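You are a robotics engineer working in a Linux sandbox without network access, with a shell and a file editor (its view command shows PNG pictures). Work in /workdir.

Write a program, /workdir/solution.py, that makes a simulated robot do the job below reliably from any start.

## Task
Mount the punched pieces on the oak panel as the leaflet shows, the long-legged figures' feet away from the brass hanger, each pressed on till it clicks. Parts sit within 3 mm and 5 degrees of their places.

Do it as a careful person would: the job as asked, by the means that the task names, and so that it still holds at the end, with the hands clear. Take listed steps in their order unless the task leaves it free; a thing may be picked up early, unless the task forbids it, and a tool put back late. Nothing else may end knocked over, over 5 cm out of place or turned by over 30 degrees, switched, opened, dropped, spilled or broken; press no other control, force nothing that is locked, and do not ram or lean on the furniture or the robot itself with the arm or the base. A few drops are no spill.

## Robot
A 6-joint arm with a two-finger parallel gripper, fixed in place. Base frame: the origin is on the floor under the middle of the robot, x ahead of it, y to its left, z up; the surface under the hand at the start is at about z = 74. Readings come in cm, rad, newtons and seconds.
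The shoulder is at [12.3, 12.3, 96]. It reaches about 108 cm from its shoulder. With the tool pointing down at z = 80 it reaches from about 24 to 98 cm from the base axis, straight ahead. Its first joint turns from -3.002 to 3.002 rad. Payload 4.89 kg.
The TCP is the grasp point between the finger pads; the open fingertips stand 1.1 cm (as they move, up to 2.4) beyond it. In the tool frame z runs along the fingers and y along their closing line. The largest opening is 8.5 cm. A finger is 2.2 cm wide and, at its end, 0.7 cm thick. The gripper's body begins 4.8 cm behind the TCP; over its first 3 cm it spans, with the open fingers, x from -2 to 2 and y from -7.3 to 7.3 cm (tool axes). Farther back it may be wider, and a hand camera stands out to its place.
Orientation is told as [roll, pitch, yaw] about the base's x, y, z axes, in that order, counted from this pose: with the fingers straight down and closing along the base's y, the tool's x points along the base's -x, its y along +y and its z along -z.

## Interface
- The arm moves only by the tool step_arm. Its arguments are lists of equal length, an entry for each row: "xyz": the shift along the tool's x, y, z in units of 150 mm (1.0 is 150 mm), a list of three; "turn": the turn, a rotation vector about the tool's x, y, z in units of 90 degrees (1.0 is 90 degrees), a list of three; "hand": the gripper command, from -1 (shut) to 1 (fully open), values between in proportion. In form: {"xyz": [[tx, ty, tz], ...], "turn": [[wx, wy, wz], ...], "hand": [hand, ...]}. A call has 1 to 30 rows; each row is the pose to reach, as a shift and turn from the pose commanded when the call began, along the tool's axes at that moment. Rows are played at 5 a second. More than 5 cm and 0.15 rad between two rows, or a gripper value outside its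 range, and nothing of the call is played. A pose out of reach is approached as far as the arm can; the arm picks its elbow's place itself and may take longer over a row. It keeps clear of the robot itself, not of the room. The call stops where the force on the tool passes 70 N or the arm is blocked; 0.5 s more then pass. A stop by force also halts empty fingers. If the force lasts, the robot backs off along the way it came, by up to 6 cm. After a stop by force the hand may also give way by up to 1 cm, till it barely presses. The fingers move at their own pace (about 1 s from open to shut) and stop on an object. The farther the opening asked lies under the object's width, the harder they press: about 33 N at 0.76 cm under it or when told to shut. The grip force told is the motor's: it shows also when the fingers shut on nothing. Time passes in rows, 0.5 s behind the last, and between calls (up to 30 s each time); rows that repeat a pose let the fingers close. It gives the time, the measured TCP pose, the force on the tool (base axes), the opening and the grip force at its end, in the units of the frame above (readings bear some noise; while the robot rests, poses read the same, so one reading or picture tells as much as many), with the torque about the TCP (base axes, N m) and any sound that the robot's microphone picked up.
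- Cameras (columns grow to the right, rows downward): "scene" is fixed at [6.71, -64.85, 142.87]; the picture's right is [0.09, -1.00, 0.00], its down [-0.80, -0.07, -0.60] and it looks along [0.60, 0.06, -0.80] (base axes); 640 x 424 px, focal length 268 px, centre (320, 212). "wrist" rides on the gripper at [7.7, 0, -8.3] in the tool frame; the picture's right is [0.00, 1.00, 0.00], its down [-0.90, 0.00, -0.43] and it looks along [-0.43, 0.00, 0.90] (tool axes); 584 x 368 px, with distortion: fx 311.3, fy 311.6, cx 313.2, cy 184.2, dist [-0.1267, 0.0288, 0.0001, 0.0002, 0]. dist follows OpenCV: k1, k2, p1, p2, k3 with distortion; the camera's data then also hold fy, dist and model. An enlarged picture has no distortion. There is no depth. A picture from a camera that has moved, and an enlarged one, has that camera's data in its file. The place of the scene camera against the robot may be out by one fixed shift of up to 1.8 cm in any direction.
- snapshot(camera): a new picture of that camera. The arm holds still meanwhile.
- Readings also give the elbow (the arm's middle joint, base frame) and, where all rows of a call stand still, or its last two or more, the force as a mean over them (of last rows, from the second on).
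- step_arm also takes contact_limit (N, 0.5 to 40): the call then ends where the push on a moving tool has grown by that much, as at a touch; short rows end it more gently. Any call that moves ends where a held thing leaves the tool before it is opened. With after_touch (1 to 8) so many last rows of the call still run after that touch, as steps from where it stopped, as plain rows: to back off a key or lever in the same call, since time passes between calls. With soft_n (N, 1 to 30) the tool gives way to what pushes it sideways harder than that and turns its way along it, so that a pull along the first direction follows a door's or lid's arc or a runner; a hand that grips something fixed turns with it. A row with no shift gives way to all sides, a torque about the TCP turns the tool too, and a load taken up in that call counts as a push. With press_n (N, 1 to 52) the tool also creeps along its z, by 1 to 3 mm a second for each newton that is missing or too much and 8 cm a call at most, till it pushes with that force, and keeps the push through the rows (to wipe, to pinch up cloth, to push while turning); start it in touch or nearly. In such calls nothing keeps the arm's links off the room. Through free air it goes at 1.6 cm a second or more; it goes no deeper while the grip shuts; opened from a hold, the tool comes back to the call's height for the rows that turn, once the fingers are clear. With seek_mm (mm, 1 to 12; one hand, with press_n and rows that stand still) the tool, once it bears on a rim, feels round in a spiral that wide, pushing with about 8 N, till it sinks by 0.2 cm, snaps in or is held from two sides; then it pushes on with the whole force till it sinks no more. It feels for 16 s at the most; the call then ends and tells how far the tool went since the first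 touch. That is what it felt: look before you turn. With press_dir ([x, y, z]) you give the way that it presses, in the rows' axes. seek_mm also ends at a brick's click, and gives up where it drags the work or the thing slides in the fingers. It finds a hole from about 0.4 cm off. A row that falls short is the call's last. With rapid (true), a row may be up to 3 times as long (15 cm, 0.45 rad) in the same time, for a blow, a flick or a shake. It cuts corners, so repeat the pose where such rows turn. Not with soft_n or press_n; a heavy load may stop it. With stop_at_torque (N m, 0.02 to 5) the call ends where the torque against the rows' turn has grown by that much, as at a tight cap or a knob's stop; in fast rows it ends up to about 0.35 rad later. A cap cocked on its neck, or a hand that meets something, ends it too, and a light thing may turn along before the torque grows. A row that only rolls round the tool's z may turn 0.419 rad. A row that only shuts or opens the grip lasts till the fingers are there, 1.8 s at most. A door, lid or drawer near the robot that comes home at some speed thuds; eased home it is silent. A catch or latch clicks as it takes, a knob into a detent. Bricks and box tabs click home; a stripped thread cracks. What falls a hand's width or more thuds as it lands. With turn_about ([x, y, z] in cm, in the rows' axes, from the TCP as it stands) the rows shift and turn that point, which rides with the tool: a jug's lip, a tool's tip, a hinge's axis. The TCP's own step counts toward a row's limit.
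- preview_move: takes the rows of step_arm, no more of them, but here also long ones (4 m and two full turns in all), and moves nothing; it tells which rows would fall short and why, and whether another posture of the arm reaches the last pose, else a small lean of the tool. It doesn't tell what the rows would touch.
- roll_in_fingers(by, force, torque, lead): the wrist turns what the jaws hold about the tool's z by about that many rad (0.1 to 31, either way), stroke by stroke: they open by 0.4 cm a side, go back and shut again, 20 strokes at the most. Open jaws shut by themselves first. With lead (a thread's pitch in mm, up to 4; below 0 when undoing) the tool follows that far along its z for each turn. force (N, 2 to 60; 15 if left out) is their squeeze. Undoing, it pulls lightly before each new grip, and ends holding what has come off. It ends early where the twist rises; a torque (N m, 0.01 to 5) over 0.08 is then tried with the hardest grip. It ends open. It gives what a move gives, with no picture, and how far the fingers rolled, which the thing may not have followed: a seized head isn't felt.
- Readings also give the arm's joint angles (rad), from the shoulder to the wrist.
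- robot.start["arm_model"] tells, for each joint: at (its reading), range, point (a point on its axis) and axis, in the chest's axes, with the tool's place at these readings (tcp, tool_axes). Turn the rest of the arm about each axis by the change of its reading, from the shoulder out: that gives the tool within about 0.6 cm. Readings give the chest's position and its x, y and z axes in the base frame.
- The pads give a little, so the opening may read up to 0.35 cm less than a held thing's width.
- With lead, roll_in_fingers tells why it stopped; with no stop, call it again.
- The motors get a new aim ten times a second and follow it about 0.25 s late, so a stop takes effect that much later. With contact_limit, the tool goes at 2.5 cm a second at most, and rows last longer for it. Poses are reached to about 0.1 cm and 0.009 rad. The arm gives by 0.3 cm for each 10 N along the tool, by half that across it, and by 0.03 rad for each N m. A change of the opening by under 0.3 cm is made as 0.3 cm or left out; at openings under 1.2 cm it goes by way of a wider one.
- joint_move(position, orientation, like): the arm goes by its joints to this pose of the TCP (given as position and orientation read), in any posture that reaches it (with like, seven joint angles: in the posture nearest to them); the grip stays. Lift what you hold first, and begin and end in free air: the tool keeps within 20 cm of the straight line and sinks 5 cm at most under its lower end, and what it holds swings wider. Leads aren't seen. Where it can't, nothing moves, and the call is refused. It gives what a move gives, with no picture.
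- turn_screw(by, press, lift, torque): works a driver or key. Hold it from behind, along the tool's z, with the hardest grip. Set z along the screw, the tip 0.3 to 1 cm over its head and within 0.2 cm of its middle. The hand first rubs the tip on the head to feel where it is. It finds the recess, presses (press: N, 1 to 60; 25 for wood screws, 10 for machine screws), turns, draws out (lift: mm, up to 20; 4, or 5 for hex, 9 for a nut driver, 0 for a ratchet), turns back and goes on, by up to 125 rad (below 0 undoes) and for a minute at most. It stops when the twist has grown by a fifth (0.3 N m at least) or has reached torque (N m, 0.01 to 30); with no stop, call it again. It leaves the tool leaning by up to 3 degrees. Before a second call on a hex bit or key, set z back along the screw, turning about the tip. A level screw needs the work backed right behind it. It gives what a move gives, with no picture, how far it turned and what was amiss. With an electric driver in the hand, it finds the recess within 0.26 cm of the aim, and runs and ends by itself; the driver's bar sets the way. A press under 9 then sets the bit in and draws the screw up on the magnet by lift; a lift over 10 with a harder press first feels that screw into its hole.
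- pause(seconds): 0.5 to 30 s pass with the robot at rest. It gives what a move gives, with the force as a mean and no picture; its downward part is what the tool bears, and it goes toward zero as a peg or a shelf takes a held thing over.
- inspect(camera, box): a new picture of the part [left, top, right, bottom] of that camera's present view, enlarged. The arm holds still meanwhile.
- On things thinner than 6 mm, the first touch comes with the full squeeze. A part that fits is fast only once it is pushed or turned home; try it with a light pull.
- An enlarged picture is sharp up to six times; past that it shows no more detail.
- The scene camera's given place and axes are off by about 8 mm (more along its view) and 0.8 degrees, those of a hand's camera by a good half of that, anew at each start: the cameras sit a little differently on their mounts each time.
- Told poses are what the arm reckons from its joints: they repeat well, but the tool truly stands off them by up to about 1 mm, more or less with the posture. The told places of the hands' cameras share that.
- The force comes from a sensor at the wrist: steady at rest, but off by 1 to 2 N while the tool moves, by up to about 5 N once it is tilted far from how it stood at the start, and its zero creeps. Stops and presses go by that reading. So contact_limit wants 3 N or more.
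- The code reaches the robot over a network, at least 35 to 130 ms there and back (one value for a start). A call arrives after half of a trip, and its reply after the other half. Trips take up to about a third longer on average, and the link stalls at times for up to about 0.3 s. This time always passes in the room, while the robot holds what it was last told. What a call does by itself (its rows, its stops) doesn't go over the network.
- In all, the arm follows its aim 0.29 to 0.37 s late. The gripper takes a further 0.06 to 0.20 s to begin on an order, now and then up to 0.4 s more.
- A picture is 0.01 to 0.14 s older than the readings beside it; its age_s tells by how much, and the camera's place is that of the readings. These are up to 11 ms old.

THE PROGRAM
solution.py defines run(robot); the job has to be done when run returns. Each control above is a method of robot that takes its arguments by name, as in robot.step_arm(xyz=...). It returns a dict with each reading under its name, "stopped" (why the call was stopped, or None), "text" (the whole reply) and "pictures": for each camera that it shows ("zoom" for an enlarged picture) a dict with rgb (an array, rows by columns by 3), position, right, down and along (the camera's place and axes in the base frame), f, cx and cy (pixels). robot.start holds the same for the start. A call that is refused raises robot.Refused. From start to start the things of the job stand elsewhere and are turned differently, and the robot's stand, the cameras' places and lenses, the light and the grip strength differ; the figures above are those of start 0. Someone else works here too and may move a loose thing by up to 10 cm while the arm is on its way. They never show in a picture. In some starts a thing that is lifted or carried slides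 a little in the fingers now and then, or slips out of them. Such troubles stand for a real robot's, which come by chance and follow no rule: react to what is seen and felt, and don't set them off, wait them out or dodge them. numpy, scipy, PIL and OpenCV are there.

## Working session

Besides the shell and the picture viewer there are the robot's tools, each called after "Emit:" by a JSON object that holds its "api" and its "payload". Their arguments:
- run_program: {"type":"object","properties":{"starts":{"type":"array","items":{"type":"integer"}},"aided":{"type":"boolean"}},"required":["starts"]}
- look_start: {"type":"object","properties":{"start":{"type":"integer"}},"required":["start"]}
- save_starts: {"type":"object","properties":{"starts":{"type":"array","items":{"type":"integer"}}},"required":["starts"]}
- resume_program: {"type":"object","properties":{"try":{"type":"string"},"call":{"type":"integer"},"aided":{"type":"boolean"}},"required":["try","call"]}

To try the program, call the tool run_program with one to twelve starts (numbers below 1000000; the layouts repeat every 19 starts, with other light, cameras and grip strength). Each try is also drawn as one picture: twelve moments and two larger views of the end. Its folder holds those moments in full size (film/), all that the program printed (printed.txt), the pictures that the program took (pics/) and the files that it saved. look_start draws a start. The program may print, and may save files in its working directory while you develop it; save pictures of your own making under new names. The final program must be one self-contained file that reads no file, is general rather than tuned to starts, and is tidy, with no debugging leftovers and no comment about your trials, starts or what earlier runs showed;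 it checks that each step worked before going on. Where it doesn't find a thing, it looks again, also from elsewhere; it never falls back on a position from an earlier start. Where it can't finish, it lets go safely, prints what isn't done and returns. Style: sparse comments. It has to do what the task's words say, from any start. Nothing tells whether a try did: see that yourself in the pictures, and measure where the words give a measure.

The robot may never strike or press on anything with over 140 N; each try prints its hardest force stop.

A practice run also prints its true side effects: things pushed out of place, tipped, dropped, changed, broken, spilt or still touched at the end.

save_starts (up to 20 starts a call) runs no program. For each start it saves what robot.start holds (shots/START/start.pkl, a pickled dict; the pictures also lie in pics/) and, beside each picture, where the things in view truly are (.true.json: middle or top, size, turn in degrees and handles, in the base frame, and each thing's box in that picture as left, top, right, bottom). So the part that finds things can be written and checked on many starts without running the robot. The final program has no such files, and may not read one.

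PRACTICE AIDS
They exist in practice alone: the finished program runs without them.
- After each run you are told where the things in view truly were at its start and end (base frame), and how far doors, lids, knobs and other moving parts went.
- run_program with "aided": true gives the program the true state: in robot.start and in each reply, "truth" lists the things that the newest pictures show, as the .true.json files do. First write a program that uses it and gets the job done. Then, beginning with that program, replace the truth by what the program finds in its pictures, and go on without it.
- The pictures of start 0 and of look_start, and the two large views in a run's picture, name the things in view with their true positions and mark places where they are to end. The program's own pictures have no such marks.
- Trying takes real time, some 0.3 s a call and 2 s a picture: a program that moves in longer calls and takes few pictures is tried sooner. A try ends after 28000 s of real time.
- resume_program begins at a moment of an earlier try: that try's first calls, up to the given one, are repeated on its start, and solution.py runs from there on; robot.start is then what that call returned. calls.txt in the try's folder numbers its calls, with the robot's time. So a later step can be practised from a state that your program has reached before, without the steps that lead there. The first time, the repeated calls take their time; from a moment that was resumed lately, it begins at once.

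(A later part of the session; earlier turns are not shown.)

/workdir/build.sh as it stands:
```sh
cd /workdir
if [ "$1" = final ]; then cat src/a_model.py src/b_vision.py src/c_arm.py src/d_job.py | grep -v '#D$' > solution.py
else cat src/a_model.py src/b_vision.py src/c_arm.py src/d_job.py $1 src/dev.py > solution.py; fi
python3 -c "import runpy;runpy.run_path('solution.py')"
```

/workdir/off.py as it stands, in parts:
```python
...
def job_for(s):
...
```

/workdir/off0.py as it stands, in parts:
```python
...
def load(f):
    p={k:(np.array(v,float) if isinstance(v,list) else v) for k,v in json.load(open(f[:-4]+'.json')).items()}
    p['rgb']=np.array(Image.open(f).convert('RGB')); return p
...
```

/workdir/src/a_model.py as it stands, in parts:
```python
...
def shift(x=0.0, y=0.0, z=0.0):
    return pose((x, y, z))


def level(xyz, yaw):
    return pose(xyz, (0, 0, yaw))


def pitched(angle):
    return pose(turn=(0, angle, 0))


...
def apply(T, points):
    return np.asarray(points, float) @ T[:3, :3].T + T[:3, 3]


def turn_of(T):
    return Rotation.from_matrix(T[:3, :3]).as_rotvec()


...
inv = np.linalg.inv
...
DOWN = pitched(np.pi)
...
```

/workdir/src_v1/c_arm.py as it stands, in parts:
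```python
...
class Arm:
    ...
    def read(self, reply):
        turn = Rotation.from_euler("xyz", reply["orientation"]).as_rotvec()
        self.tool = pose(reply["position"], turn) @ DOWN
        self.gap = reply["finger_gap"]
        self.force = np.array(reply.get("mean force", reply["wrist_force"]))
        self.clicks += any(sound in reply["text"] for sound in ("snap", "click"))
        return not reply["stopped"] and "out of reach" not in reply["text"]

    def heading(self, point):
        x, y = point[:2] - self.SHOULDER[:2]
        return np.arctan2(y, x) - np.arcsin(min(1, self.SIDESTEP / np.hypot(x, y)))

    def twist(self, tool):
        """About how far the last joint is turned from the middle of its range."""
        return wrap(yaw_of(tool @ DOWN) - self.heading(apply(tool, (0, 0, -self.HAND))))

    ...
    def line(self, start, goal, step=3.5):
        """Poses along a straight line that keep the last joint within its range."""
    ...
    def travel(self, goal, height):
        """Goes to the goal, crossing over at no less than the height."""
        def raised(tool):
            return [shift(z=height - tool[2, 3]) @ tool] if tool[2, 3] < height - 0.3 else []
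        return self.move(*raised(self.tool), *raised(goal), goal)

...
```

```bash
cd /workdir; grep -n "=====" runs/012_start14/log.txt | head -5; awk '/=====/{n++} n==2||n==3' runs/012_start14/log.txt | cut -c1-220 | head -70
```

```text
32:===== diamond border 0
47:===== diamond border 0
84:===== diamond border 1
100:===== diamond border 1
119:===== diamond border 1
===== diamond border 0
  #27 t74.5 n16  p[48.23, -23.42, 96.16] o[-0.005, 0.249, -0.787] F[0.1, -0.01, -0.87] T[-0.03, 0.0, 0.03] g8.52/0.0
  #28 snapshot pic10
known [  6.06 -40.67  76.15] yaw43.7 rp[-17.86  -0.37] 0.99
known [ 49.03 -21.24  77.78] yaw42.2 rp[-2.5   8.28] 1.0
plan 0.43 0.0 0.0 1.8 0.0 0.0 0.0 0.0 0.0
  #29 t78.8 n15  p[48.4, -21.3, 86.47] o[-0.04, 0.141, 0.728] F[-0.19, 0.03, -0.79] T[-0.05, -0.06, 0.02] g2.97/0.0
  #30 snapshot pic11
see [ 49.02 -21.16  77.82] yaw42.1 rp[-1.51  8.24] 0.997 1.0
  #31 t80.4 n4  p[48.13, -21.84, 82.68] o[-0.028, 0.143, 0.738] F[-0.17, -0.01, -0.74] T[-0.04, -0.07, 0.02] g2.97/0.1
  #32 snapshot pic12
see [ 49.02 -21.15  77.86] yaw42.2 rp[-1.47  8.22] 0.998 1.0
  #33 t82.8 n8 {'contact_limit': 5} p[47.8, -22.14, 79.51] o[-0.028, 0.143, 0.73] F[0.0, 0.1, -0.6] T[-0.02, 0.0, 0.01] g2.97/0.0
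  #34 t84.5 n3  p[47.8, -22.15, 79.52] o[-0.028, 0.143, 0.73] F[0.09, 0.12, -0.45] T[-0.06, -0.01, 0.0] g2.16/26.5
  #35 t87.4 n11  p[43.81, -41.89, 83.7] o[0.002, 0.0, 0.873] F[0.17, -0.14, -0.57] T[0.01, -0.01, 0.03] g2.16/25.9
  #36 snapshot pic13
held [ 1.82  0.08 -1.42] yaw-0.3 rp[-0.   -0.08] was [ 1.79 -0.03 -1.42] yaw0.2 rp[0.09 0.01] 0.994 0.73
panel [ 0.    0.08 -0.01] yaw-0.1 rp[ 0. -0.] 12.0
  #37 t90.3 n8 {'contact_limit': 4} p[43.89, -41.93, 80.54] o[-0.007, 0.0, 0.882] F[0.1, -0.2, -0.8] T[0.01, 0.02, 0.04] g2.16/25.8
near [ 0.04 -0.04  1.04] yaw0.2 rp[-0.32 -0.08]
  #38 t92.3 n11 {'contact_limit': 4} p[43.85, -41.93, 80.02] o[-0.007, 0.0, 0.882] F[-0.2, 0.7, -0.4] T[-0.05, 0.04, -0.02] g2.16/26.2 stopped in row 7: touch
touch [ 0.02 -0.01  0.52] yaw0.2 rp[-0.32 -0.08]
  #39 t93.8 n4  p[43.86, -41.95, 83.74] o[0.007, 0.002, 0.873] F[0.07, 0.62, -1.12] T[-0.13, 0.09, 0.01] g2.16/26.2
  #40 t95.1 n3  p[43.85, -41.95, 83.73] o[-0.002, 0.002, 0.881] F[-0.38, 0.0, -1.1] T[0.02, -0.04, 0.02] g2.16/26.0
  #41 snapshot pic14
held [ 1.81  0.08 -1.43] yaw-0.3 rp[ 0.1  -0.03] was [ 1.82  0.08 -1.42] yaw-0.3 rp[-0.   -0.08] 0.994 0.73
panel [-0.01 -0.02 -0.01] yaw-0.0 rp[-0.  0.] 12.0
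  #42 t98.1 n9 {'contact_limit': 4} p[43.86, -41.97, 80.46] o[-0.002, 0.002, 0.881] F[0.3, 0.5, -0.8] T[-0.1, 0.04, 0.02] g2.16/26.2
near [-0.   -0.04  0.95] yaw0.1 rp[0.06 0.09]
  #43 t100.7 n10 {'contact_limit': 4} p[43.85, -41.91, 79.66] o[-0.005, 0.0, 0.882] F[0.2, 1.0, -0.2] T[-0.14, 0.04, 0.01] g2.16/26.4 stopped in row 10: touch
touch [0.04 0.   0.16] yaw0.1 rp[-0.11 -0.02]
  #44 t103.0 n8 {'press_n': 22, 'press_dir': [1.2246314910942556e-16, 0.004999979166692709, 0.9999875000260416]} p[43.8, -41.9, 79.39] o[-0.007, -0.002, 0.884] F[-0.67, 5.92, 17.73] T[0.09, 0.15, 0.03] g2.16/25.4 heard: 
  #45 t103.9 n1  p[43.8, -41.9, 79.39] o[-0.007, -0.002, 0.884] F[-0.9, 2.2, 9.1] T[0.06, 0.07, 0.03] g2.16/26.0
  #46 t105.6 n2  p[43.8, -41.89, 79.39] o[-0.007, 0.0, 0.881] F[0.55, 0.2, -0.38] T[-0.01, 0.08, 0.01] g2.97/0.1
  #47 t107.3 n5  p[43.78, -41.93, 86.02] o[-0.007, 0.0, 0.881] F[0.25, 0.26, -0.88] T[-0.02, 0.08, 0.0] g2.97/0.1
  #48 snapshot pic15
seated [0.06 0.01 0.02] yaw0.1 rp[-0.23  0.03] 0.998 1
===== diamond border 1
plan 0.08 0.0 3.14 1.8 0.0 0.0 0.0 0.0 0.0
  #49 t112.5 n30  p[13.8, -38.48, 84.97] o[0.194, -0.155, -1.696] F[0.6, 0.5, -1.3] T[-0.1, 0.06, -0.03] g2.97/0.0 out of reach, approached as far as the arm can: row 22 (row 22: the arm would meet the robot's body; shor
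  #50 snapshot pic16
see [  6.04 -40.79  76.18] yaw43.8 rp[-19.06  -0.34] 0.998 1.0
  #51 t113.5 n8  p[13.8, -38.44, 84.97] o[0.194, -0.155, -1.696] F[0.3, 0.4, -1.3] T[-0.09, 0.02, -0.02] g2.97/0.0 out of reach, approached as far as the arm can: row 1 (row 1: the arm would meet the robot's body; short 
  #52 snapshot pic17
see [  6.04 -40.79  76.18] yaw43.8 rp[-19.13  -0.35] 0.998 1.0
  #53 t114.5 n26 {'contact_limit': 5} p[13.8, -38.44, 84.97] o[0.194, -0.155, -1.696] F[0.6, 0.3, -1.3] T[-0.08, 0.06, -0.03] g2.97/0.1 out of reach, approached as far as the arm can: row 1 (row 1: the arm would meet the
  #54 t115.5 n4  p[13.44, -38.07, 86.88] o[0.194, -0.157, -1.696] F[-0.2, -0.3, -1.1] T[0.01, -0.05, 0.0] g2.97/0.0 out of reach, approached as far as the arm can: row 2 (row 2: the arm would meet the robot's body; short
drag [-2.17 -2.08  0.  ] yaw0.0 rp[0. 0.]
  #55 t117.1 n11  p[13.44, -38.05, 86.84] o[0.194, -0.157, -1.696] F[0.2, 0.2, -1.1] T[-0.07, 0.0, -0.03] g1.95/0.1 out of reach, approached as far as the arm can: row 1 (row 1: the arm would meet the robot's body; short
  #56 t118.2 n30 {'contact_limit': 4} p[13.44, -38.05, 86.84] o[0.194, -0.157, -1.696] F[0.0, 0.2, -1.4] T[-0.06, -0.04, -0.02] g1.95/0.2 out of reach, approached as far as the arm can: row 2 (row 2: the arm would meet t
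  #57 t119.0 n3 {'press_n': 6, 'press_dir': [0.1563558122752479, -0.19041428348701395, 0.9691724617486168]} p[13.44, -38.05, 86.84] o[0.194, -0.157, -1.696] F[0.1, -0.1, -1.3] T[-0.02, -0.03, -0.02] g1.95/0.1 out of reac
  #58 t120.1 n11 {'contact_limit': 7} p[13.44, -38.05, 86.84] o[0.194, -0.157, -1.696] F[0.1, 0.3, -1.3] T[-0.08, -0.02, -0.02] g1.95/0.0 out of reach, approached as far as the arm can: row 2 (row 2: the arm would meet t
  #59 t121.6 n4  p[13.4, -38.09, 92.81] o[0.194, -0.157, -1.696] F[0.34, 0.63, -0.92] T[-0.08, 0.03, -0.03] g1.95/0.0
```

```bash
cd /workdir; cat pk.py; cat off.py; cat odd.py; cat mkres.py; cat src/xr.py; nproc
```

```text
import sys,glob,subprocess
out=[]
for a in sys.argv[1:]:
    if '_' in a:
        run,_,st=a.partition('_')
        d=glob.glob(f'runs/{int(run):03d}_start{st or "*"}')[0]
        fs=[f for f in sorted(glob.glob(d+'/pics/*.png')) if '/000_' not in f]
    else: out.append(fs[int(a)])
subprocess.run(['python3','mont.py','pics/v.png',str(min(3,len(out)) if len(out)!=4 else 2),'1']+out)
import pickle,json,time,sys,io,contextlib
exec(''.join(open(f'src/{n}.py').read() for n in ('a_model','b_vision','c_arm','d_job')))
np.set_printoptions(precision=2,suppress=True,linewidth=200)
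def fmt(T): return None if T is None else f"{T[:3,3]} yaw{np.degrees(yaw_of(T)):.1f} rp{np.degrees(turn_of(level((0,0,0),-yaw_of(T))@T))[:2]}"
def truth_pose(t,k): return level([*t['centre'][:2],t['centre'][2]+k.height/2],np.radians(t['yaw']+(0 if k.length>10 else 90)))
def job_for(s):
    d=pickle.load(open(f'shots/{s}/start.pkl','rb'))
    T=json.load(open(f'shots/{s}/pics/000_scene.true.json'))['things']
    W=json.load(open(f'shots/{s}/pics/000_wrist.true.json'))['things']
    T+=[w for w in W if not any(t['centre']==w['centre'] for t in T)]
    class R: start=d
    j=Job(R); j.mat=find_mat([View(d['pictures']['scene'])])
    p=[t for t in T if t['name']=='oak panel'][0]
    j.panel=level([*p['centre'][:2],76.2],np.radians(p['yaw']+90))@shift(-1.15)
    for k in KINDS:
        for t in T:
            if t['name']==k.name:
                j.loose.append(Piece(k,truth_pose(t,k),1)); j.loose[-1].t=t
    return j
import glob
from PIL import Image
def run_views(run,start,cal=None):
    d=f'runs/{run:03d}_start{start}'
    fs=[f for f in sorted(glob.glob(d+'/pics/*.png')) if '/000_' not in f]
    P=pickle.load(open(d+'/pics.pkl','rb'))
    import re
    l=[l for l in open(f'runs/{cal or run:03d}_start{start}/log.txt') if l.startswith('calibrate')][-1]
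    v=[float(x) for x in re.findall(r'-?\d+\.?\d*',l)]
    mount=level(v[6:9],np.radians(v[9]))@pose(turn=np.radians([v[10],v[11],0]))
    panel=level(v[0:3],np.radians(v[3]))
    def get(i):
        n,p,pos,ori,gap,tr=P[i]
        p=dict(p,rgb=np.array(Image.open(fs[i]).convert('RGB')))
        tool=pose(pos,Rotation.from_euler('xyz',ori).as_rotvec())@DOWN
        view=View(p,mount)
        for c in hand_boxes(gap): view.cover(apply(tool,c))
        return view,tool,gap,tr
    return get,panel,mount
import sys,re,glob
# print the attempts that were not a plain pick and mount
verbose='-v' in sys.argv
for a in sys.argv[1:]:
  if a=='-v': continue
  run,_,st=a.partition('_')
  for d in sorted(glob.glob(f'runs/{int(run):03d}_start{st or "*"}')):
    t=open(d+'/log.txt').read().split('===== '); print('#####',d)
    for b in t[1:]:
        L=b.strip().split('\n'); k=[l.split()[0] for l in L[1:] if not l.startswith('  #') and not l.startswith('All')]
        if k!=['plan','see','see','held','panel','near','touch','seated'] or 'snap' not in b:
            print('=====',L[0],L[2].split()[0] if len(L)>2 else '')
            for l in L[1:]:
                if l.startswith('  #'):
                    if verbose or ('stopped' in l and 'touch' not in l) or 'out of reach' in l or 'thud' in l: print(re.sub(r' T\[.*?\]|, .press_dir.*?\]','',l)[:175])
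                elif not l.startswith(('near','panel')) or verbose: print(l[:130])
exec(open('off.py').read())
import re,subprocess
run,st,n,count=map(int,sys.argv[1:5])
get,panel,mount=run_views(run,st)
l=[l for l in open(f'runs/{run:03d}_start{st}/log.txt') if l.startswith('mat')][0]
v=[float(x) for x in re.findall(r'-?\d+\.?\d*',l)]
R=dict(mount=mount.tolist(),panel=panel.tolist(),mat=level(v[6:9],np.radians(v[9])).tolist(),n=n,count=count)
open('src/xr_.py','w').write(f'\nRESUME={R}\n'+open(sys.argv[5] if len(sys.argv)>5 else 'src/xr.py').read())
subprocess.run('sh build.sh src/xr_.py',shell=True)

def _resume_work(self):
    import re
    ST=RESUME
    self.mount=np.array(ST['mount']); self.panel=np.array(ST['panel']); self.ground=self.panel[2,3]-PANEL_FLOOR; self.mat=np.array(ST['mat'])
    view=self.look_at(self.panel[:3,3],30)
    for k in KINDS:
        for pl in k.places:
            T,m,sh=track_piece(view,k,[self.panel@pl],(.4,.4))
            if m>.9 and len(self.mounted)<ST['n']: self.mounted.append((k,pl))
    print('mounted',len(self.mounted))
    self.survey(view)
    n=0
    for kind in KINDS:
        while self.vacant(kind) and n<ST['count']:
            self.mount_one(kind); n+=1
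Job.work=_resume_work
2
```

```bash
cd /workdir; grep -m1 "#49 " runs/012_start14/log.txt; sed -n 1,31p runs/012_start14/log.txt | cut -c1-200; grep -l "robot's body" runs/*/log.txt; grep -h -o "out of reach.*" runs/*/log.txt | sed 's/[0-9.]\+/N/g' | sort | uniq -c | sort -rn | head; ls runs/012_start14 runs/012_start14/film; python3 - <<'E'
import pickle
d=pickle.load(open('shots/14/start.pkl','rb'))
import pprint
pprint.pprint({k:v for k,v in d.items() if k not in('pictures','text')},width=200)
E
```

```text
  #49 t112.5 n30  p[13.8, -38.48, 84.97] o[0.194, -0.155, -1.696] F[0.6, 0.5, -1.3] T[-0.1, 0.06, -0.03] g2.97/0.0 out of reach, approached as far as the arm can: row 22 (row 22: the arm would meet the robot's body; short by 1.2 cm and 0.105 rad)
  #1 t3.8 n13  p[38.87, -35.61, 98.9] o[0.0, 0.4, -1.103] F[0.79, -0.32, 0.26] T[0.1, 0.02, 0.04] g8.52/0.1
  #2 snapshot pic0
locate [ 36.3  -34.02  76.2 ] yaw139.8 rp[0. 0.] [ 36.43 -34.03  76.68] yaw140.5 rp[0. 0.] 41.0 -0.9401088929219601
  #3 t8.0 n15  p[35.27, -34.65, 87.28] o[0.002, 0.002, 0.457] F[0.39, -0.14, -0.33] T[0.02, 0.05, 0.02] g8.52/0.1
  #4 snapshot pic1
  #5 t11.7 n15  p[35.42, -31.89, 87.08] o[0.0, -0.099, -1.136] F[0.39, -0.08, -0.76] T[0.0, 0.07, -0.01] g8.52/0.1
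  #6 snapshot pic2
  #7 t15.5 n15  p[37.58, -33.48, 87.24] o[0.005, 0.0, -2.739] F[-0.02, 0.51, -0.21] T[-0.06, 0.02, 0.03] g8.52/0.1
  #8 snapshot pic3
calibrate [ 36.61 -33.62  76.28] yaw-39.8 rp[ 0.01 -0.08] [ 0.48 -0.53  0.43] yaw0.3 rp[-0.37 -0.22] 30.0
  #9 t24.3 n14  p[29.05, -43.48, 101.06] o[0.002, 0.25, -1.363] F[0.56, 0.39, -0.22] T[-0.04, 0.08, 0.04] g8.52/0.0
  #10 snapshot pic4
  #11 t31.6 n8  p[16.59, -56.16, 101.09] o[-0.003, 0.253, -1.616] F[0.62, -0.11, 0.41] T[-0.01, 0.08, 0.07] g8.52/0.1
  #12 snapshot pic5
  #13 t40.8 n19  p[56.92, -16.17, 101.09] o[0.0, 0.25, -0.564] F[0.17, 0.33, -0.57] T[0.03, -0.02, 0.01] g8.52/0.1
  #14 snapshot pic6
  #15 t48.1 n8  p[69.39, -3.84, 101.06] o[-0.003, 0.246, -0.277] F[0.12, 0.03, -0.28] T[-0.01, -0.03, 0.03] g8.52/0.1
  #16 snapshot pic7
mat [ 44.3  -31.52  74.6 ] yaw-45.5 rp[0. 0.] [ 43.23 -31.71  74.6 ] yaw-45.3 rp[0. 0.]
loose diamond border [  6.06 -40.67  76.15] yaw43.7 rp[-17.86  -0.37] 0.99
loose red ladder strip [ 18.73 -46.13  76.39] yaw75.5 rp[ 0.5  -0.87] 0.98
loose red ladder strip [ 61.95 -25.56  76.45] yaw107.0 rp[0.43 0.19] 0.98
loose yellow ladder strip [ 57.84 -10.5   76.46] yaw92.5 rp[ 2.49 -0.3 ] 0.99
loose yellow ladder strip [ 25.89 -61.33  76.37] yaw129.0 rp[-0.09  0.56] 0.99
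loose horned figure block [ 31.09 -58.63  78.18] yaw134.4 rp[0.03 0.2 ] 1.0
loose long-legged figure block [ 18.37 -65.73  77.9 ] yaw34.7 rp[-0.43 -0.55] 1.0
loose red ladder strip [ 25.63 -73.7   76.36] yaw124.5 rp[0.15 0.33] 0.97
loose diamond border [55.53 -1.26 76.43] yaw44.5 rp[1.38 0.11] 1.0
loose horned figure block [78.16 -0.14 78.22] yaw123.4 rp[ 0.1  -0.22] 1.0
loose long-legged figure block [ 72.41 -18.84  77.81] yaw45.1 rp[-0.59 -0.15] 1.0
loose red ladder strip [86.99 -8.88 76.41] yaw108.2 rp[1.04 0.37] 0.98
runs/012_start14/log.txt
runs/012_start4/log.txt
    233 out of reach, approached as far as the arm can: row N (row N: the arm would meet the robot's body; short by N cm and N rad)
runs/012_start14:
calls.txt
film
film.png
log.txt
pics
pics.pkl
printed.txt
solution.py

runs/012_start14/film:
00_0s.png
01_32s.png
02_56s.png
03_80s.png
04_107s.png
05_127s.png
06_160s.png
07_189s.png
08_233s.png
09_287s.png
10_337s.png
11_405s.png
{'arm_model': {'at': [-1.70379, 0.2227, 0.0, 1.65579, 1.88042, 1.56905, -1.70379],
               'axis': [[0.0, 0.0, 1.0], [0.9912, -0.1326, 0.0], [0.0, 0.0, 0.0], [0.9912, -0.1326, 0.0], [-0.9912, 0.1326, 0.0], [0.1326, 0.9912, -0.002], [0.0015, -0.0022, -1.0]],
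               'point': [[6.0, 0.0, 0.0], [19.68, -1.83, 0.0], [19.68, -1.83, 0.0], [5.45, -9.4, 41.45], [0.5, -46.43, 29.58], [13.08, -48.11, 29.58], [11.77, -58.04, 19.6]],
               'range': [[-2.96706, 2.96706], [-1.65806, 1.95477], [0.0, 0.0], [0.03491, 2.86234], [-1.15192, 4.76475], [-2.96706, 2.96706], [-3.05433, 3.05433]],
               'slides': [False, False, False, False, False, False, False],
               'tcp': [11.79, -58.08, 5.4],
               'tool_axes': [[-1.0, 0.0, -0.0015], [0.0, 1.0, -0.0022], [0.0015, -0.0022, -1.0]]},
 'chest axes': [[1.0, 0.0, 0.0], [0.0, 1.0, 0.0], [0.0, 0.0, 1.0]],
 'chest position': [0.0, -0.01, 96.0],
 'clock': 0.0,
 'elbow': [5.4, -9.38, 137.5],
 'finger_force': 0.0,
 'finger_gap': 8.52,
 'joint angles': [-1.703, 0.223, 0.0, 1.656, 1.88, 1.569, -1.703],
 'orientation': [-0.002, -0.002, 0.0],
 'position': [11.8, -58.07, 101.4],
 'stopped': None,
 'torque': [0.0, 0.0, 0.0],
 'wrist_force': [0.0, 0.0, 0.0]}
```

View /workdir/runs/012_start14/film/05_127s.png

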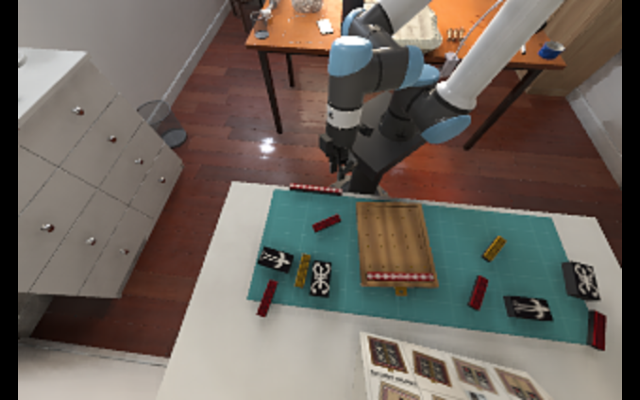

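```bash
cd /workdir; grep -n "robot's body" runs/012_start4/log.txt | cut -c1-260; python3 odd.py 12_4 | tail -50 | cut -c1-200
```

```text
376:  #238 t521.7 n18  p[34.05, -31.41, 86.84] o[-0.007, -0.707, -0.787] F[-1.6, -0.9, 1.5] T[0.21, -0.05, 0.17] g2.52/34.2 out of reach, approached as far as the arm can: row 16 (row 16: the arm would meet the robot's body; short by 0.0 cm and 0.087 rad)
378:  #239 t522.6 n30 {'contact_limit': 4} p[34.05, -31.44, 86.8] o[-0.007, -0.705, -0.789] F[-1.3, -1.0, 1.4] T[0.2, -0.03, 0.16] g2.52/33.6 out of reach, approached as far as the arm can: row 1 (row 1: the arm would meet the robot's body; short by 0.3 cm and
380:  #241 t524.9 n5  p[34.05, -31.44, 86.8] o[-0.007, -0.705, -0.789] F[-1.7, -0.9, 1.7] T[0.2, -0.06, 0.18] g3.31/0.0 out of reach, approached as far as the arm can: row 1 (row 1: the arm would meet the robot's body; short by 3.0 cm and 0.0 rad)
===== red ladder strip 5 #139
plan 0.22 0.0 3.14 0.0 0.0 0.0 0.0 0.0 0.0
see [89.25 -6.34 76.33] yaw123.7 rp[ 0.87 -5.68] 0.993 1.0
see [89.24 -6.37 76.35] yaw123.8 rp[ 0.84 -5.82] 0.986 1.0
DROP 0.35 [ 75.44 -11.99  83.88] yaw130.7 rp[-46.23  -4.58]
===== red ladder strip 5 #150
stray [ 72.75 -14.8   75.85] yaw157.4 rp[0. 0.]
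outline [ 72.31 -14.91  75.4 ] yaw157.6 rp[ 0.   -0.86] [0.97 0.03 1.  ] [0.07 0.93 1.  ]
evidence -0.14538475336219317
evidence 0.0
known [ 72.3 -14.9  74.5] yaw-22.4 rp[  -0.   -179.14] 2.0
plan 0.01 2.0 3.14 0.0 0.0 0.0 0.0 0.0 0.0
outline [ 72.28 -14.91  75.41] yaw-22.4 rp[   0.   -179.23] [0.99 0.01 1.  ] [0.05 0.96 1.  ]
outline [ 72.32 -14.98  75.45] yaw-22.6 rp[   0.   -178.85] [0.99 0.01 1.  ] [0.06 0.94 1.  ]
lay [63.6  -1.58 74.61] yaw-90.0 rp[ 127.28 -127.28] 0.55
===== red ladder strip 5 #168
plan 0.06 2.0 3.14 0.0 0.79 0.0 0.0 0.0 0.0
outline [63.65 -1.62 75.51] yaw0.2 rp[  -0.   -179.79] [0.98 0.02 1.  ] [0.04 0.97 1.  ]
outline [63.6  -1.64 75.54] yaw0.5 rp[  -0.  -179.9] [0.99 0.01 1.  ] [0.06 0.96 1.  ]
lay [65.91 -5.82 79.33] yaw-0.0 rp[ 0. 90.] 0.22
===== red ladder strip 5 #179
plan 0.87 0.0 3.14 0.0 0.79 0.0 0.0 0.0 0.0
see [65.84 -5.95 79.49] yaw-0.1 rp[-0.15 90.19] 0.98 1.0
see [65.85 -5.96 79.5 ] yaw0.1 rp[-0.18 90.36] 0.955 1.0
lay [65.01 -0.16 76.41] yaw-0.0 rp[0. 0.] 0.23
held [-0.64  0.09 -1.66] yaw-180.0 rp[-0.09 44.74] was [-0.55  0.04 -1.78] yaw-180.0 rp[-0.23 44.87] 0.937 0.99
===== yellow ladder strip 6 #208
plan 0.19 0.0 3.14 0.0 0.0 0.0 0.0 0.0 0.0
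see [ 15.3  -54.02  76.43] yaw121.5 rp[0.06 0.1 ] 0.994 1.0
see [ 15.3  -54.01  76.46] yaw121.5 rp[-0.19 -0.06] 0.994 1.0
DROP 0.45 [ 29.65 -33.56  83.94] yaw134.3 rp[-47.32  -0.36]
===== yellow ladder strip 6 #219
stray [ 10.85 -23.99  75.85] yaw18.4 rp[0. 0.]
outline [ 11.01 -12.81  98.64] yaw9.4 rp[-15.37  12.82] [0.02 0.   1.  ] [-0.05  0.04  1.  ]
outline [ 12.45 -14.16  94.94] yaw137.9 rp[ -0.  -40.1] [0.53 0.08 1.  ] [-0.43  0.23  1.  ]
stray [ 33.99 -29.77  75.85] yaw135.0 rp[0. 0.]
outline [ 33.49 -29.75  75.28] yaw134.3 rp[ 0.   -0.11] [0.96 0.04 1.  ] [0.1 0.9 1. ]
evidence -0.1457145942113792
evidence 0.0
known [75.94 10.76 76.41] yaw124.5 rp[1.25 0.22] 0.99
known [ 33.49 -29.75  74.38] yaw-45.7 rp[  -0.   -179.89] 2.0
plan 0.07 2.0 3.14 0.0 0.79 0.0 0.0 0.0 0.0
outline [ 33.5  -29.82  75.33] yaw-45.0 rp[   0.   -179.52] [0.99 0.   1.  ] [0.16 0.85 1.  ]
outline [ 33.55 -29.82  75.43] yaw-44.5 rp[   0.  -178.9] [0.99 0.   1.  ] [0.23 0.78 1.  ]
lay [ 35.95 -33.33  79.33] yaw-45.0 rp[ 0. 90.] 0.14
  #238 t521.7 n18  p[34.05, -31.41, 86.84] o[-0.007, -0.707, -0.787] F[-1.6, -0.9, 1.5] g2.52/34.2 out of reach, approached as far as the arm can: row 16 (row 16: the arm woul
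Stopped: a yellow ladder strip could not be carried on.
  #239 t522.6 n30 {'contact_limit': 4} p[34.05, -31.44, 86.8] o[-0.007, -0.705, -0.789] F[-1.3, -1.0, 1.4] g2.52/33.6 out of reach, approached as far as the arm can: row 1 (ro
  #241 t524.9 n5  p[34.05, -31.44, 86.8] o[-0.007, -0.705, -0.789] F[-1.7, -0.9, 1.7] g3.31/0.0 out of reach, approached as far as the arm can: row 1 (row 1: the arm would mee
Not mounted: 2 x yellow ladder strip, 2 x horned figure block, 2 x long-legged figure block.
```

```bash
cd /workdir; cat > src/xp.py <<'E'

def run(robot):
    arm=Arm(robot); rng=np.random.default_rng(0); out=[]
    arm.travel(level((0,0,105),-0.6)@shift(55)@DOWN,105)
    for i in range(900):
        r=rng.uniform(30,62); h=rng.uniform(-1.8,0.6); z=rng.uniform(77,100)
        lean=rng.uniform(0,0.95) if i%3 else 0; a=rng.uniform(-np.pi,np.pi); tw=rng.uniform(-2.8,2.8)
        tool=level((0,0,z),h)@shift(r)@level((0,0,0),a)@pitched(lean)@level((0,0,0),tw-a)@DOWN
        if abs(arm.twist(tool))>2.9: continue
        path=arm.line(arm.tool,tool)[::-1][::3][::-1]
        rows=[inv(arm.tool)@T for T in path]
        d=robot.r.preview_move(xyz=[(row[:3,3]/15).tolist() for row in rows],turn=[(turn_of(row)/(np.pi/2)).tolist() for row in rows],hand=[1.0]*len(rows))
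        if i<6: print({k:v for k,v in d.items()})
        out.append((tool,len(rows),d['text']))
    import pickle; pickle.dump(out,open('prev.pkl','wb'))
E
sh build.sh src/xp.py
```

```text
(no output)
```

Emit:
{"api": "run_program", "payload": {"starts": [14], "aided": true}}

```text
start 14: the program ran to its end; ended at 64 s after 849 calls; force stops 0; side effects: none; picture: runs/013_start14/film.png
truly, at the start (base frame, cm): oak panel middle [37.6, -34.2, 75.7], turned -130.0 degrees; diamond border middle [55.5, -1.2, 75.5], turned -135.0 degrees; diamond border middle [6.4, -40.9, 75.2], turned -136.0 degrees; red ladder strip middle [62.0, -25.4, 75.5], turned 17.0 degrees; red ladder strip middle [87.0, -8.7, 75.5], turned 19.0 degrees; red ladder strip middle [25.8, -73.4, 75.5], turned -145.0 degrees; red ladder strip middle [18.8, -46.0, 75.5], turned -14.0 degrees; yellow ladder strip middle [57.8, -10.4, 75.5], turned 3.0 degrees; yellow ladder strip middle [26.0, -61.1, 75.5], turned -141.0 degrees; horned figure block middle [78.2, 0.0, 76.3], turned 34.0 degrees; horned figure block middle [31.2, -58.4, 76.3], turned 45.0 degrees; long-legged figure block middle [72.5, -18.7, 76.1], turned -45.0 degrees; long-legged figure block middle [18.5, -65.6, 76.1], turned -55.0 degrees
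truly, at the end (base frame, cm): oak panel middle [37.6, -34.2, 75.7], turned -130.0 degrees; diamond border middle [55.5, -1.2, 75.5], turned -135.0 degrees; diamond border middle [6.4, -40.9, 75.2], turned -136.0 degrees; red ladder strip middle [62.0, -25.4, 75.5], turned 17.0 degrees; red ladder strip middle [87.0, -8.7, 75.5], turned 19.0 degrees; red ladder strip middle [25.8, -73.4, 75.5], turned -145.0 degrees; red ladder strip middle [18.8, -46.0, 75.5], turned -14.0 degrees; yellow ladder strip middle [57.8, -10.4, 75.5], turned 3.0 degrees; yellow ladder strip middle [26.0, -61.1, 75.5], turned -141.0 degrees; horned figure block middle [78.2, 0.0, 76.3], turned 34.0 degrees; horned figure block middle [31.2, -58.4, 76.3], turned 45.0 degrees; long-legged figure block middle [72.5, -18.7, 76.1], turned -45.0 degrees; long-legged figure block middle [18.5, -65.6, 76.1], turned -55.0 degrees; teal project board middle [43.3, -31.6, 74.3], turned -135.0 degrees; panel leaflet middle [70.3, -52.5, 87.3], turned -141.0 degrees
tries 0 snaps 0 lay 0
real 207 cpu 2 pics 0
```

```bash
cd /workdir; head -6 runs/013_start14/log.txt | cut -c1-600; cat > t9.py <<'E'
exec(open('off.py').read())
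import re,collections
out=pickle.load(open('runs/013_start14/prev.pkl','rb'))
print(collections.Counter(re.sub(r'[\d.]+(, [\d.]+)*','N',t)[:200] for _,_,t in out).most_common(12))
j=job_for(14); a=j.arm
rows=[]
for tool,n,t in out:
    wrist = apply(tool, (0, 0, -a.HAND))
    plane = level(a.SHOULDER, a.heading(wrist))
    o, _, up = apply(inv(plane), wrist)
    lean = np.arctan2(tool[:3, 2] @ plane[:3, 0], -tool[2, 2])
    side=np.arcsin(tool[:3,2]@plane[:3,1])
    wx,wz=o - a.WRIST * np.cos(lean), up - a.WRIST * np.sin(lean)
    rows.append((o,up,lean,side,wx,wz,a.twist(tool),a.heading(wrist),'body' in t, 'short' in t and 'body' not in t))
R=np.array(rows); np.save('prev.npy',R)
import matplotlib; matplotlib.use('Agg'); import matplotlib.pyplot as P
f,ax=P.subplots(2,2,figsize=(14,11)); c=np.where(R[:,8],'r',np.where(R[:,9],'b','g'))
for x,(i,k) in zip(ax.ravel(),((0,1),(4,5),(0,2),(0,7))): x.scatter(R[:,i],R[:,k],c=c,s=8); x.set_title(f'{i},{k}')
P.savefig('pics/v.png',dpi=80)
E
python3 t9.py
```

```text
  #1 t4.1 n17  p[45.43, -31.01, 104.97] o[-0.002, 0.002, -0.599] F[0.47, 0.2, -0.69] T[0.03, -0.03, 0.02] g8.52/0.1
{'stopped': None, 'text': 'every row is in reach', 'every row is in reach': '', 'truth': [{'name': 'oak panel', 'centre': [37.6, -34.2, 75.7], 'size': [21.8, 29.1, 2.3], 'yaw': -130.0, 'tilt': 0, 'foot_top_z': [74.6, 76.9]}, {'name': 'diamond border', 'centre': [55.5, -1.2, 75.5], 'size': [18.8, 2.2, 1.8], 'yaw': -135.0, 'tilt': 0, 'foot_top_z': [74.6, 76.4]}, {'name': 'diamond border', 'centre': [6.4, -40.9, 75.2], 'size': [18.8, 2.2, 1.8], 'yaw': -136.0, 'tilt': 19, 'foot_top_z': [74.0, 76.5]}, {'name': 'red ladder strip', 'centre': [62.0, -25.4, 75.5], 'size': [2.5, 9.5, 1.8], 'yaw': 17.0, 
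{'stopped': None, 'text': 'every row is in reach', 'every row is in reach': '', 'truth': [{'name': 'oak panel', 'centre': [37.6, -34.2, 75.7], 'size': [21.8, 29.1, 2.3], 'yaw': -130.0, 'tilt': 0, 'foot_top_z': [74.6, 76.9]}, {'name': 'diamond border', 'centre': [55.5, -1.2, 75.5], 'size': [18.8, 2.2, 1.8], 'yaw': -135.0, 'tilt': 0, 'foot_top_z': [74.6, 76.4]}, {'name': 'diamond border', 'centre': [6.4, -40.9, 75.2], 'size': [18.8, 2.2, 1.8], 'yaw': -136.0, 'tilt': 19, 'foot_top_z': [74.0, 76.5]}, {'name': 'red ladder strip', 'centre': [62.0, -25.4, 75.5], 'size': [2.5, 9.5, 1.8], 'yaw': 17.0, 
{'stopped': None, 'text': 'every row is in reach', 'every row is in reach': '', 'truth': [{'name': 'oak panel', 'centre': [37.6, -34.2, 75.7], 'size': [21.8, 29.1, 2.3], 'yaw': -130.0, 'tilt': 0, 'foot_top_z': [74.6, 76.9]}, {'name': 'diamond border', 'centre': [55.5, -1.2, 75.5], 'size': [18.8, 2.2, 1.8], 'yaw': -135.0, 'tilt': 0, 'foot_top_z': [74.6, 76.4]}, {'name': 'diamond border', 'centre': [6.4, -40.9, 75.2], 'size': [18.8, 2.2, 1.8], 'yaw': -136.0, 'tilt': 19, 'foot_top_z': [74.0, 76.5]}, {'name': 'red ladder strip', 'centre': [62.0, -25.4, 75.5], 'size': [2.5, 9.5, 1.8], 'yaw': 17.0, 
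{'stopped': None, 'text': 'every row is in reach', 'every row is in reach': '', 'truth': [{'name': 'oak panel', 'centre': [37.6, -34.2, 75.7], 'size': [21.8, 29.1, 2.3], 'yaw': -130.0, 'tilt': 0, 'foot_top_z': [74.6, 76.9]}, {'name': 'diamond border', 'centre': [55.5, -1.2, 75.5], 'size': [18.8, 2.2, 1.8], 'yaw': -135.0, 'tilt': 0, 'foot_top_z': [74.6, 76.4]}, {'name': 'diamond border', 'centre': [6.4, -40.9, 75.2], 'size': [18.8, 2.2, 1.8], 'yaw': -136.0, 'tilt': 19, 'foot_top_z': [74.0, 76.5]}, {'name': 'red ladder strip', 'centre': [62.0, -25.4, 75.5], 'size': [2.5, 9.5, 1.8], 'yaw': 17.0, 
[('every row is in reach', 677), ("would fall short: row N (row N: the arm would meet the robot's body; short by N cm and N rad; no clear posture reaches the last pose from here; it does with the tool turned by [N] rad about the base a", 38), ('would fall short: row N (row N: joint N at its end (N is at the shoulder); short by N cm and N rad; another posture of the arm reaches the last pose)', 28), ("would fall short: row N (row N: the arm would meet the robot's body; short by N cm and N rad; no clear posture reaches the last pose from here; it does with the tool turned by [N, -N] rad about the ba", 25), ("would fall short: row N (row N: the arm would meet the robot's body; short by N cm and N rad; no clear posture reaches the last pose from here)", 21), ("would fall short: row N (row N: the arm would meet the robot's body; short by N cm and N rad; no clear posture reaches the last pose from here; it does with the tool turned by [-N] rad about the base ", 21), ("would fall short: row N (row N: the arm would meet the robot's body; short by N cm and N rad; no clear posture reaches the last pose from here; it does with the tool turned by [-N, -N] rad about the b", 18), ("would fall short: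 row N (row N: the arm would meet the robot's body; short by N cm and N rad; another posture of the arm reaches the last pose)", 12), ("would fall short: row N (row N: the arm would meet the robot's body; short by N cm and N rad; no clear posture reaches the last pose from here; it does with the tool turned by [-N, -N, -N] rad about t", 4), ('would fall short: row N (row N: joint N at its end (N is at the shoulder); short by N cm and N rad; no clear posture reaches the last pose from here; it does with the tool turned by [N] rad about the ', 1), ("would fall short: row N (row N: the arm would meet the robot's body; short by N cm and N rad; no clear posture reaches the last pose from here; it does with the tool turned by [N, -N, -N] rad about th", 1), ('would fall short: row N (row N: joint N at its end (N is at the shoulder); short by N cm and N rad; no clear posture reaches the last pose from here; it does with the tool turned by [-N] rad about the', 1)]Traceback (most recent call last):
  File "/workdir/t9.py", line 16, in <module>
    import matplotlib; matplotlib.use('Agg'); import matplotlib.pyplot as P
    ^^^^^^^^^^^^^^^^^
ModuleNotFoundError: No module named 'matplotlib'
```

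```bash
cd /workdir; cat > plot.py <<'E'
import numpy as np,cv2
def scat(sets,c,fn='pics/v.png'):
    ims=[]
    for name,x,y in sets:
        im=np.full((450,600,3),255,np.uint8)
        fx=lambda v:int(40+(v-x.min())/np.ptp(x)*540); fy=lambda v:int(420-(v-y.min())/np.ptp(y)*400)
        for v in np.linspace(x.min(),x.max(),9): cv2.line(im,(fx(v),20),(fx(v),420),(220,220,220)); cv2.putText(im,f'{v:.3g}',(fx(v)-15,440),0,.4,(0,0,0))
        for v in np.linspace(y.min(),y.max(),9): cv2.line(im,(40,fy(v)),(580,fy(v)),(220,220,220)); cv2.putText(im,f'{v:.3g}',(0,fy(v)),0,.4,(0,0,0))
        for a,b,k in zip(x,y,c): cv2.circle(im,(fx(a),fy(b)),2,[(0,160,0),(0,0,255),(255,0,0)][k],-1)
        cv2.putText(im,name,(250,14),0,.5,(0,0,0)); ims.append(im)
    if len(ims)%2: ims.append(ims[0]*0)
    cv2.imwrite(fn,np.vstack([np.hstack(ims[i:i+2]) for i in range(0,len(ims),2)]))
E
python3 - <<'E'
from plot import *
R=np.load('prev.npy'); c=np.where(R[:,8],1,np.where(R[:,9],2,0))
N='o up lean side wx wz twist heading'.split()
scat([(N[i]+' '+N[k],R[:,i],R[:,k]) for i,k in ((0,1),(4,5),(0,2),(0,7))],c)
E
```

```text
(no output)
```

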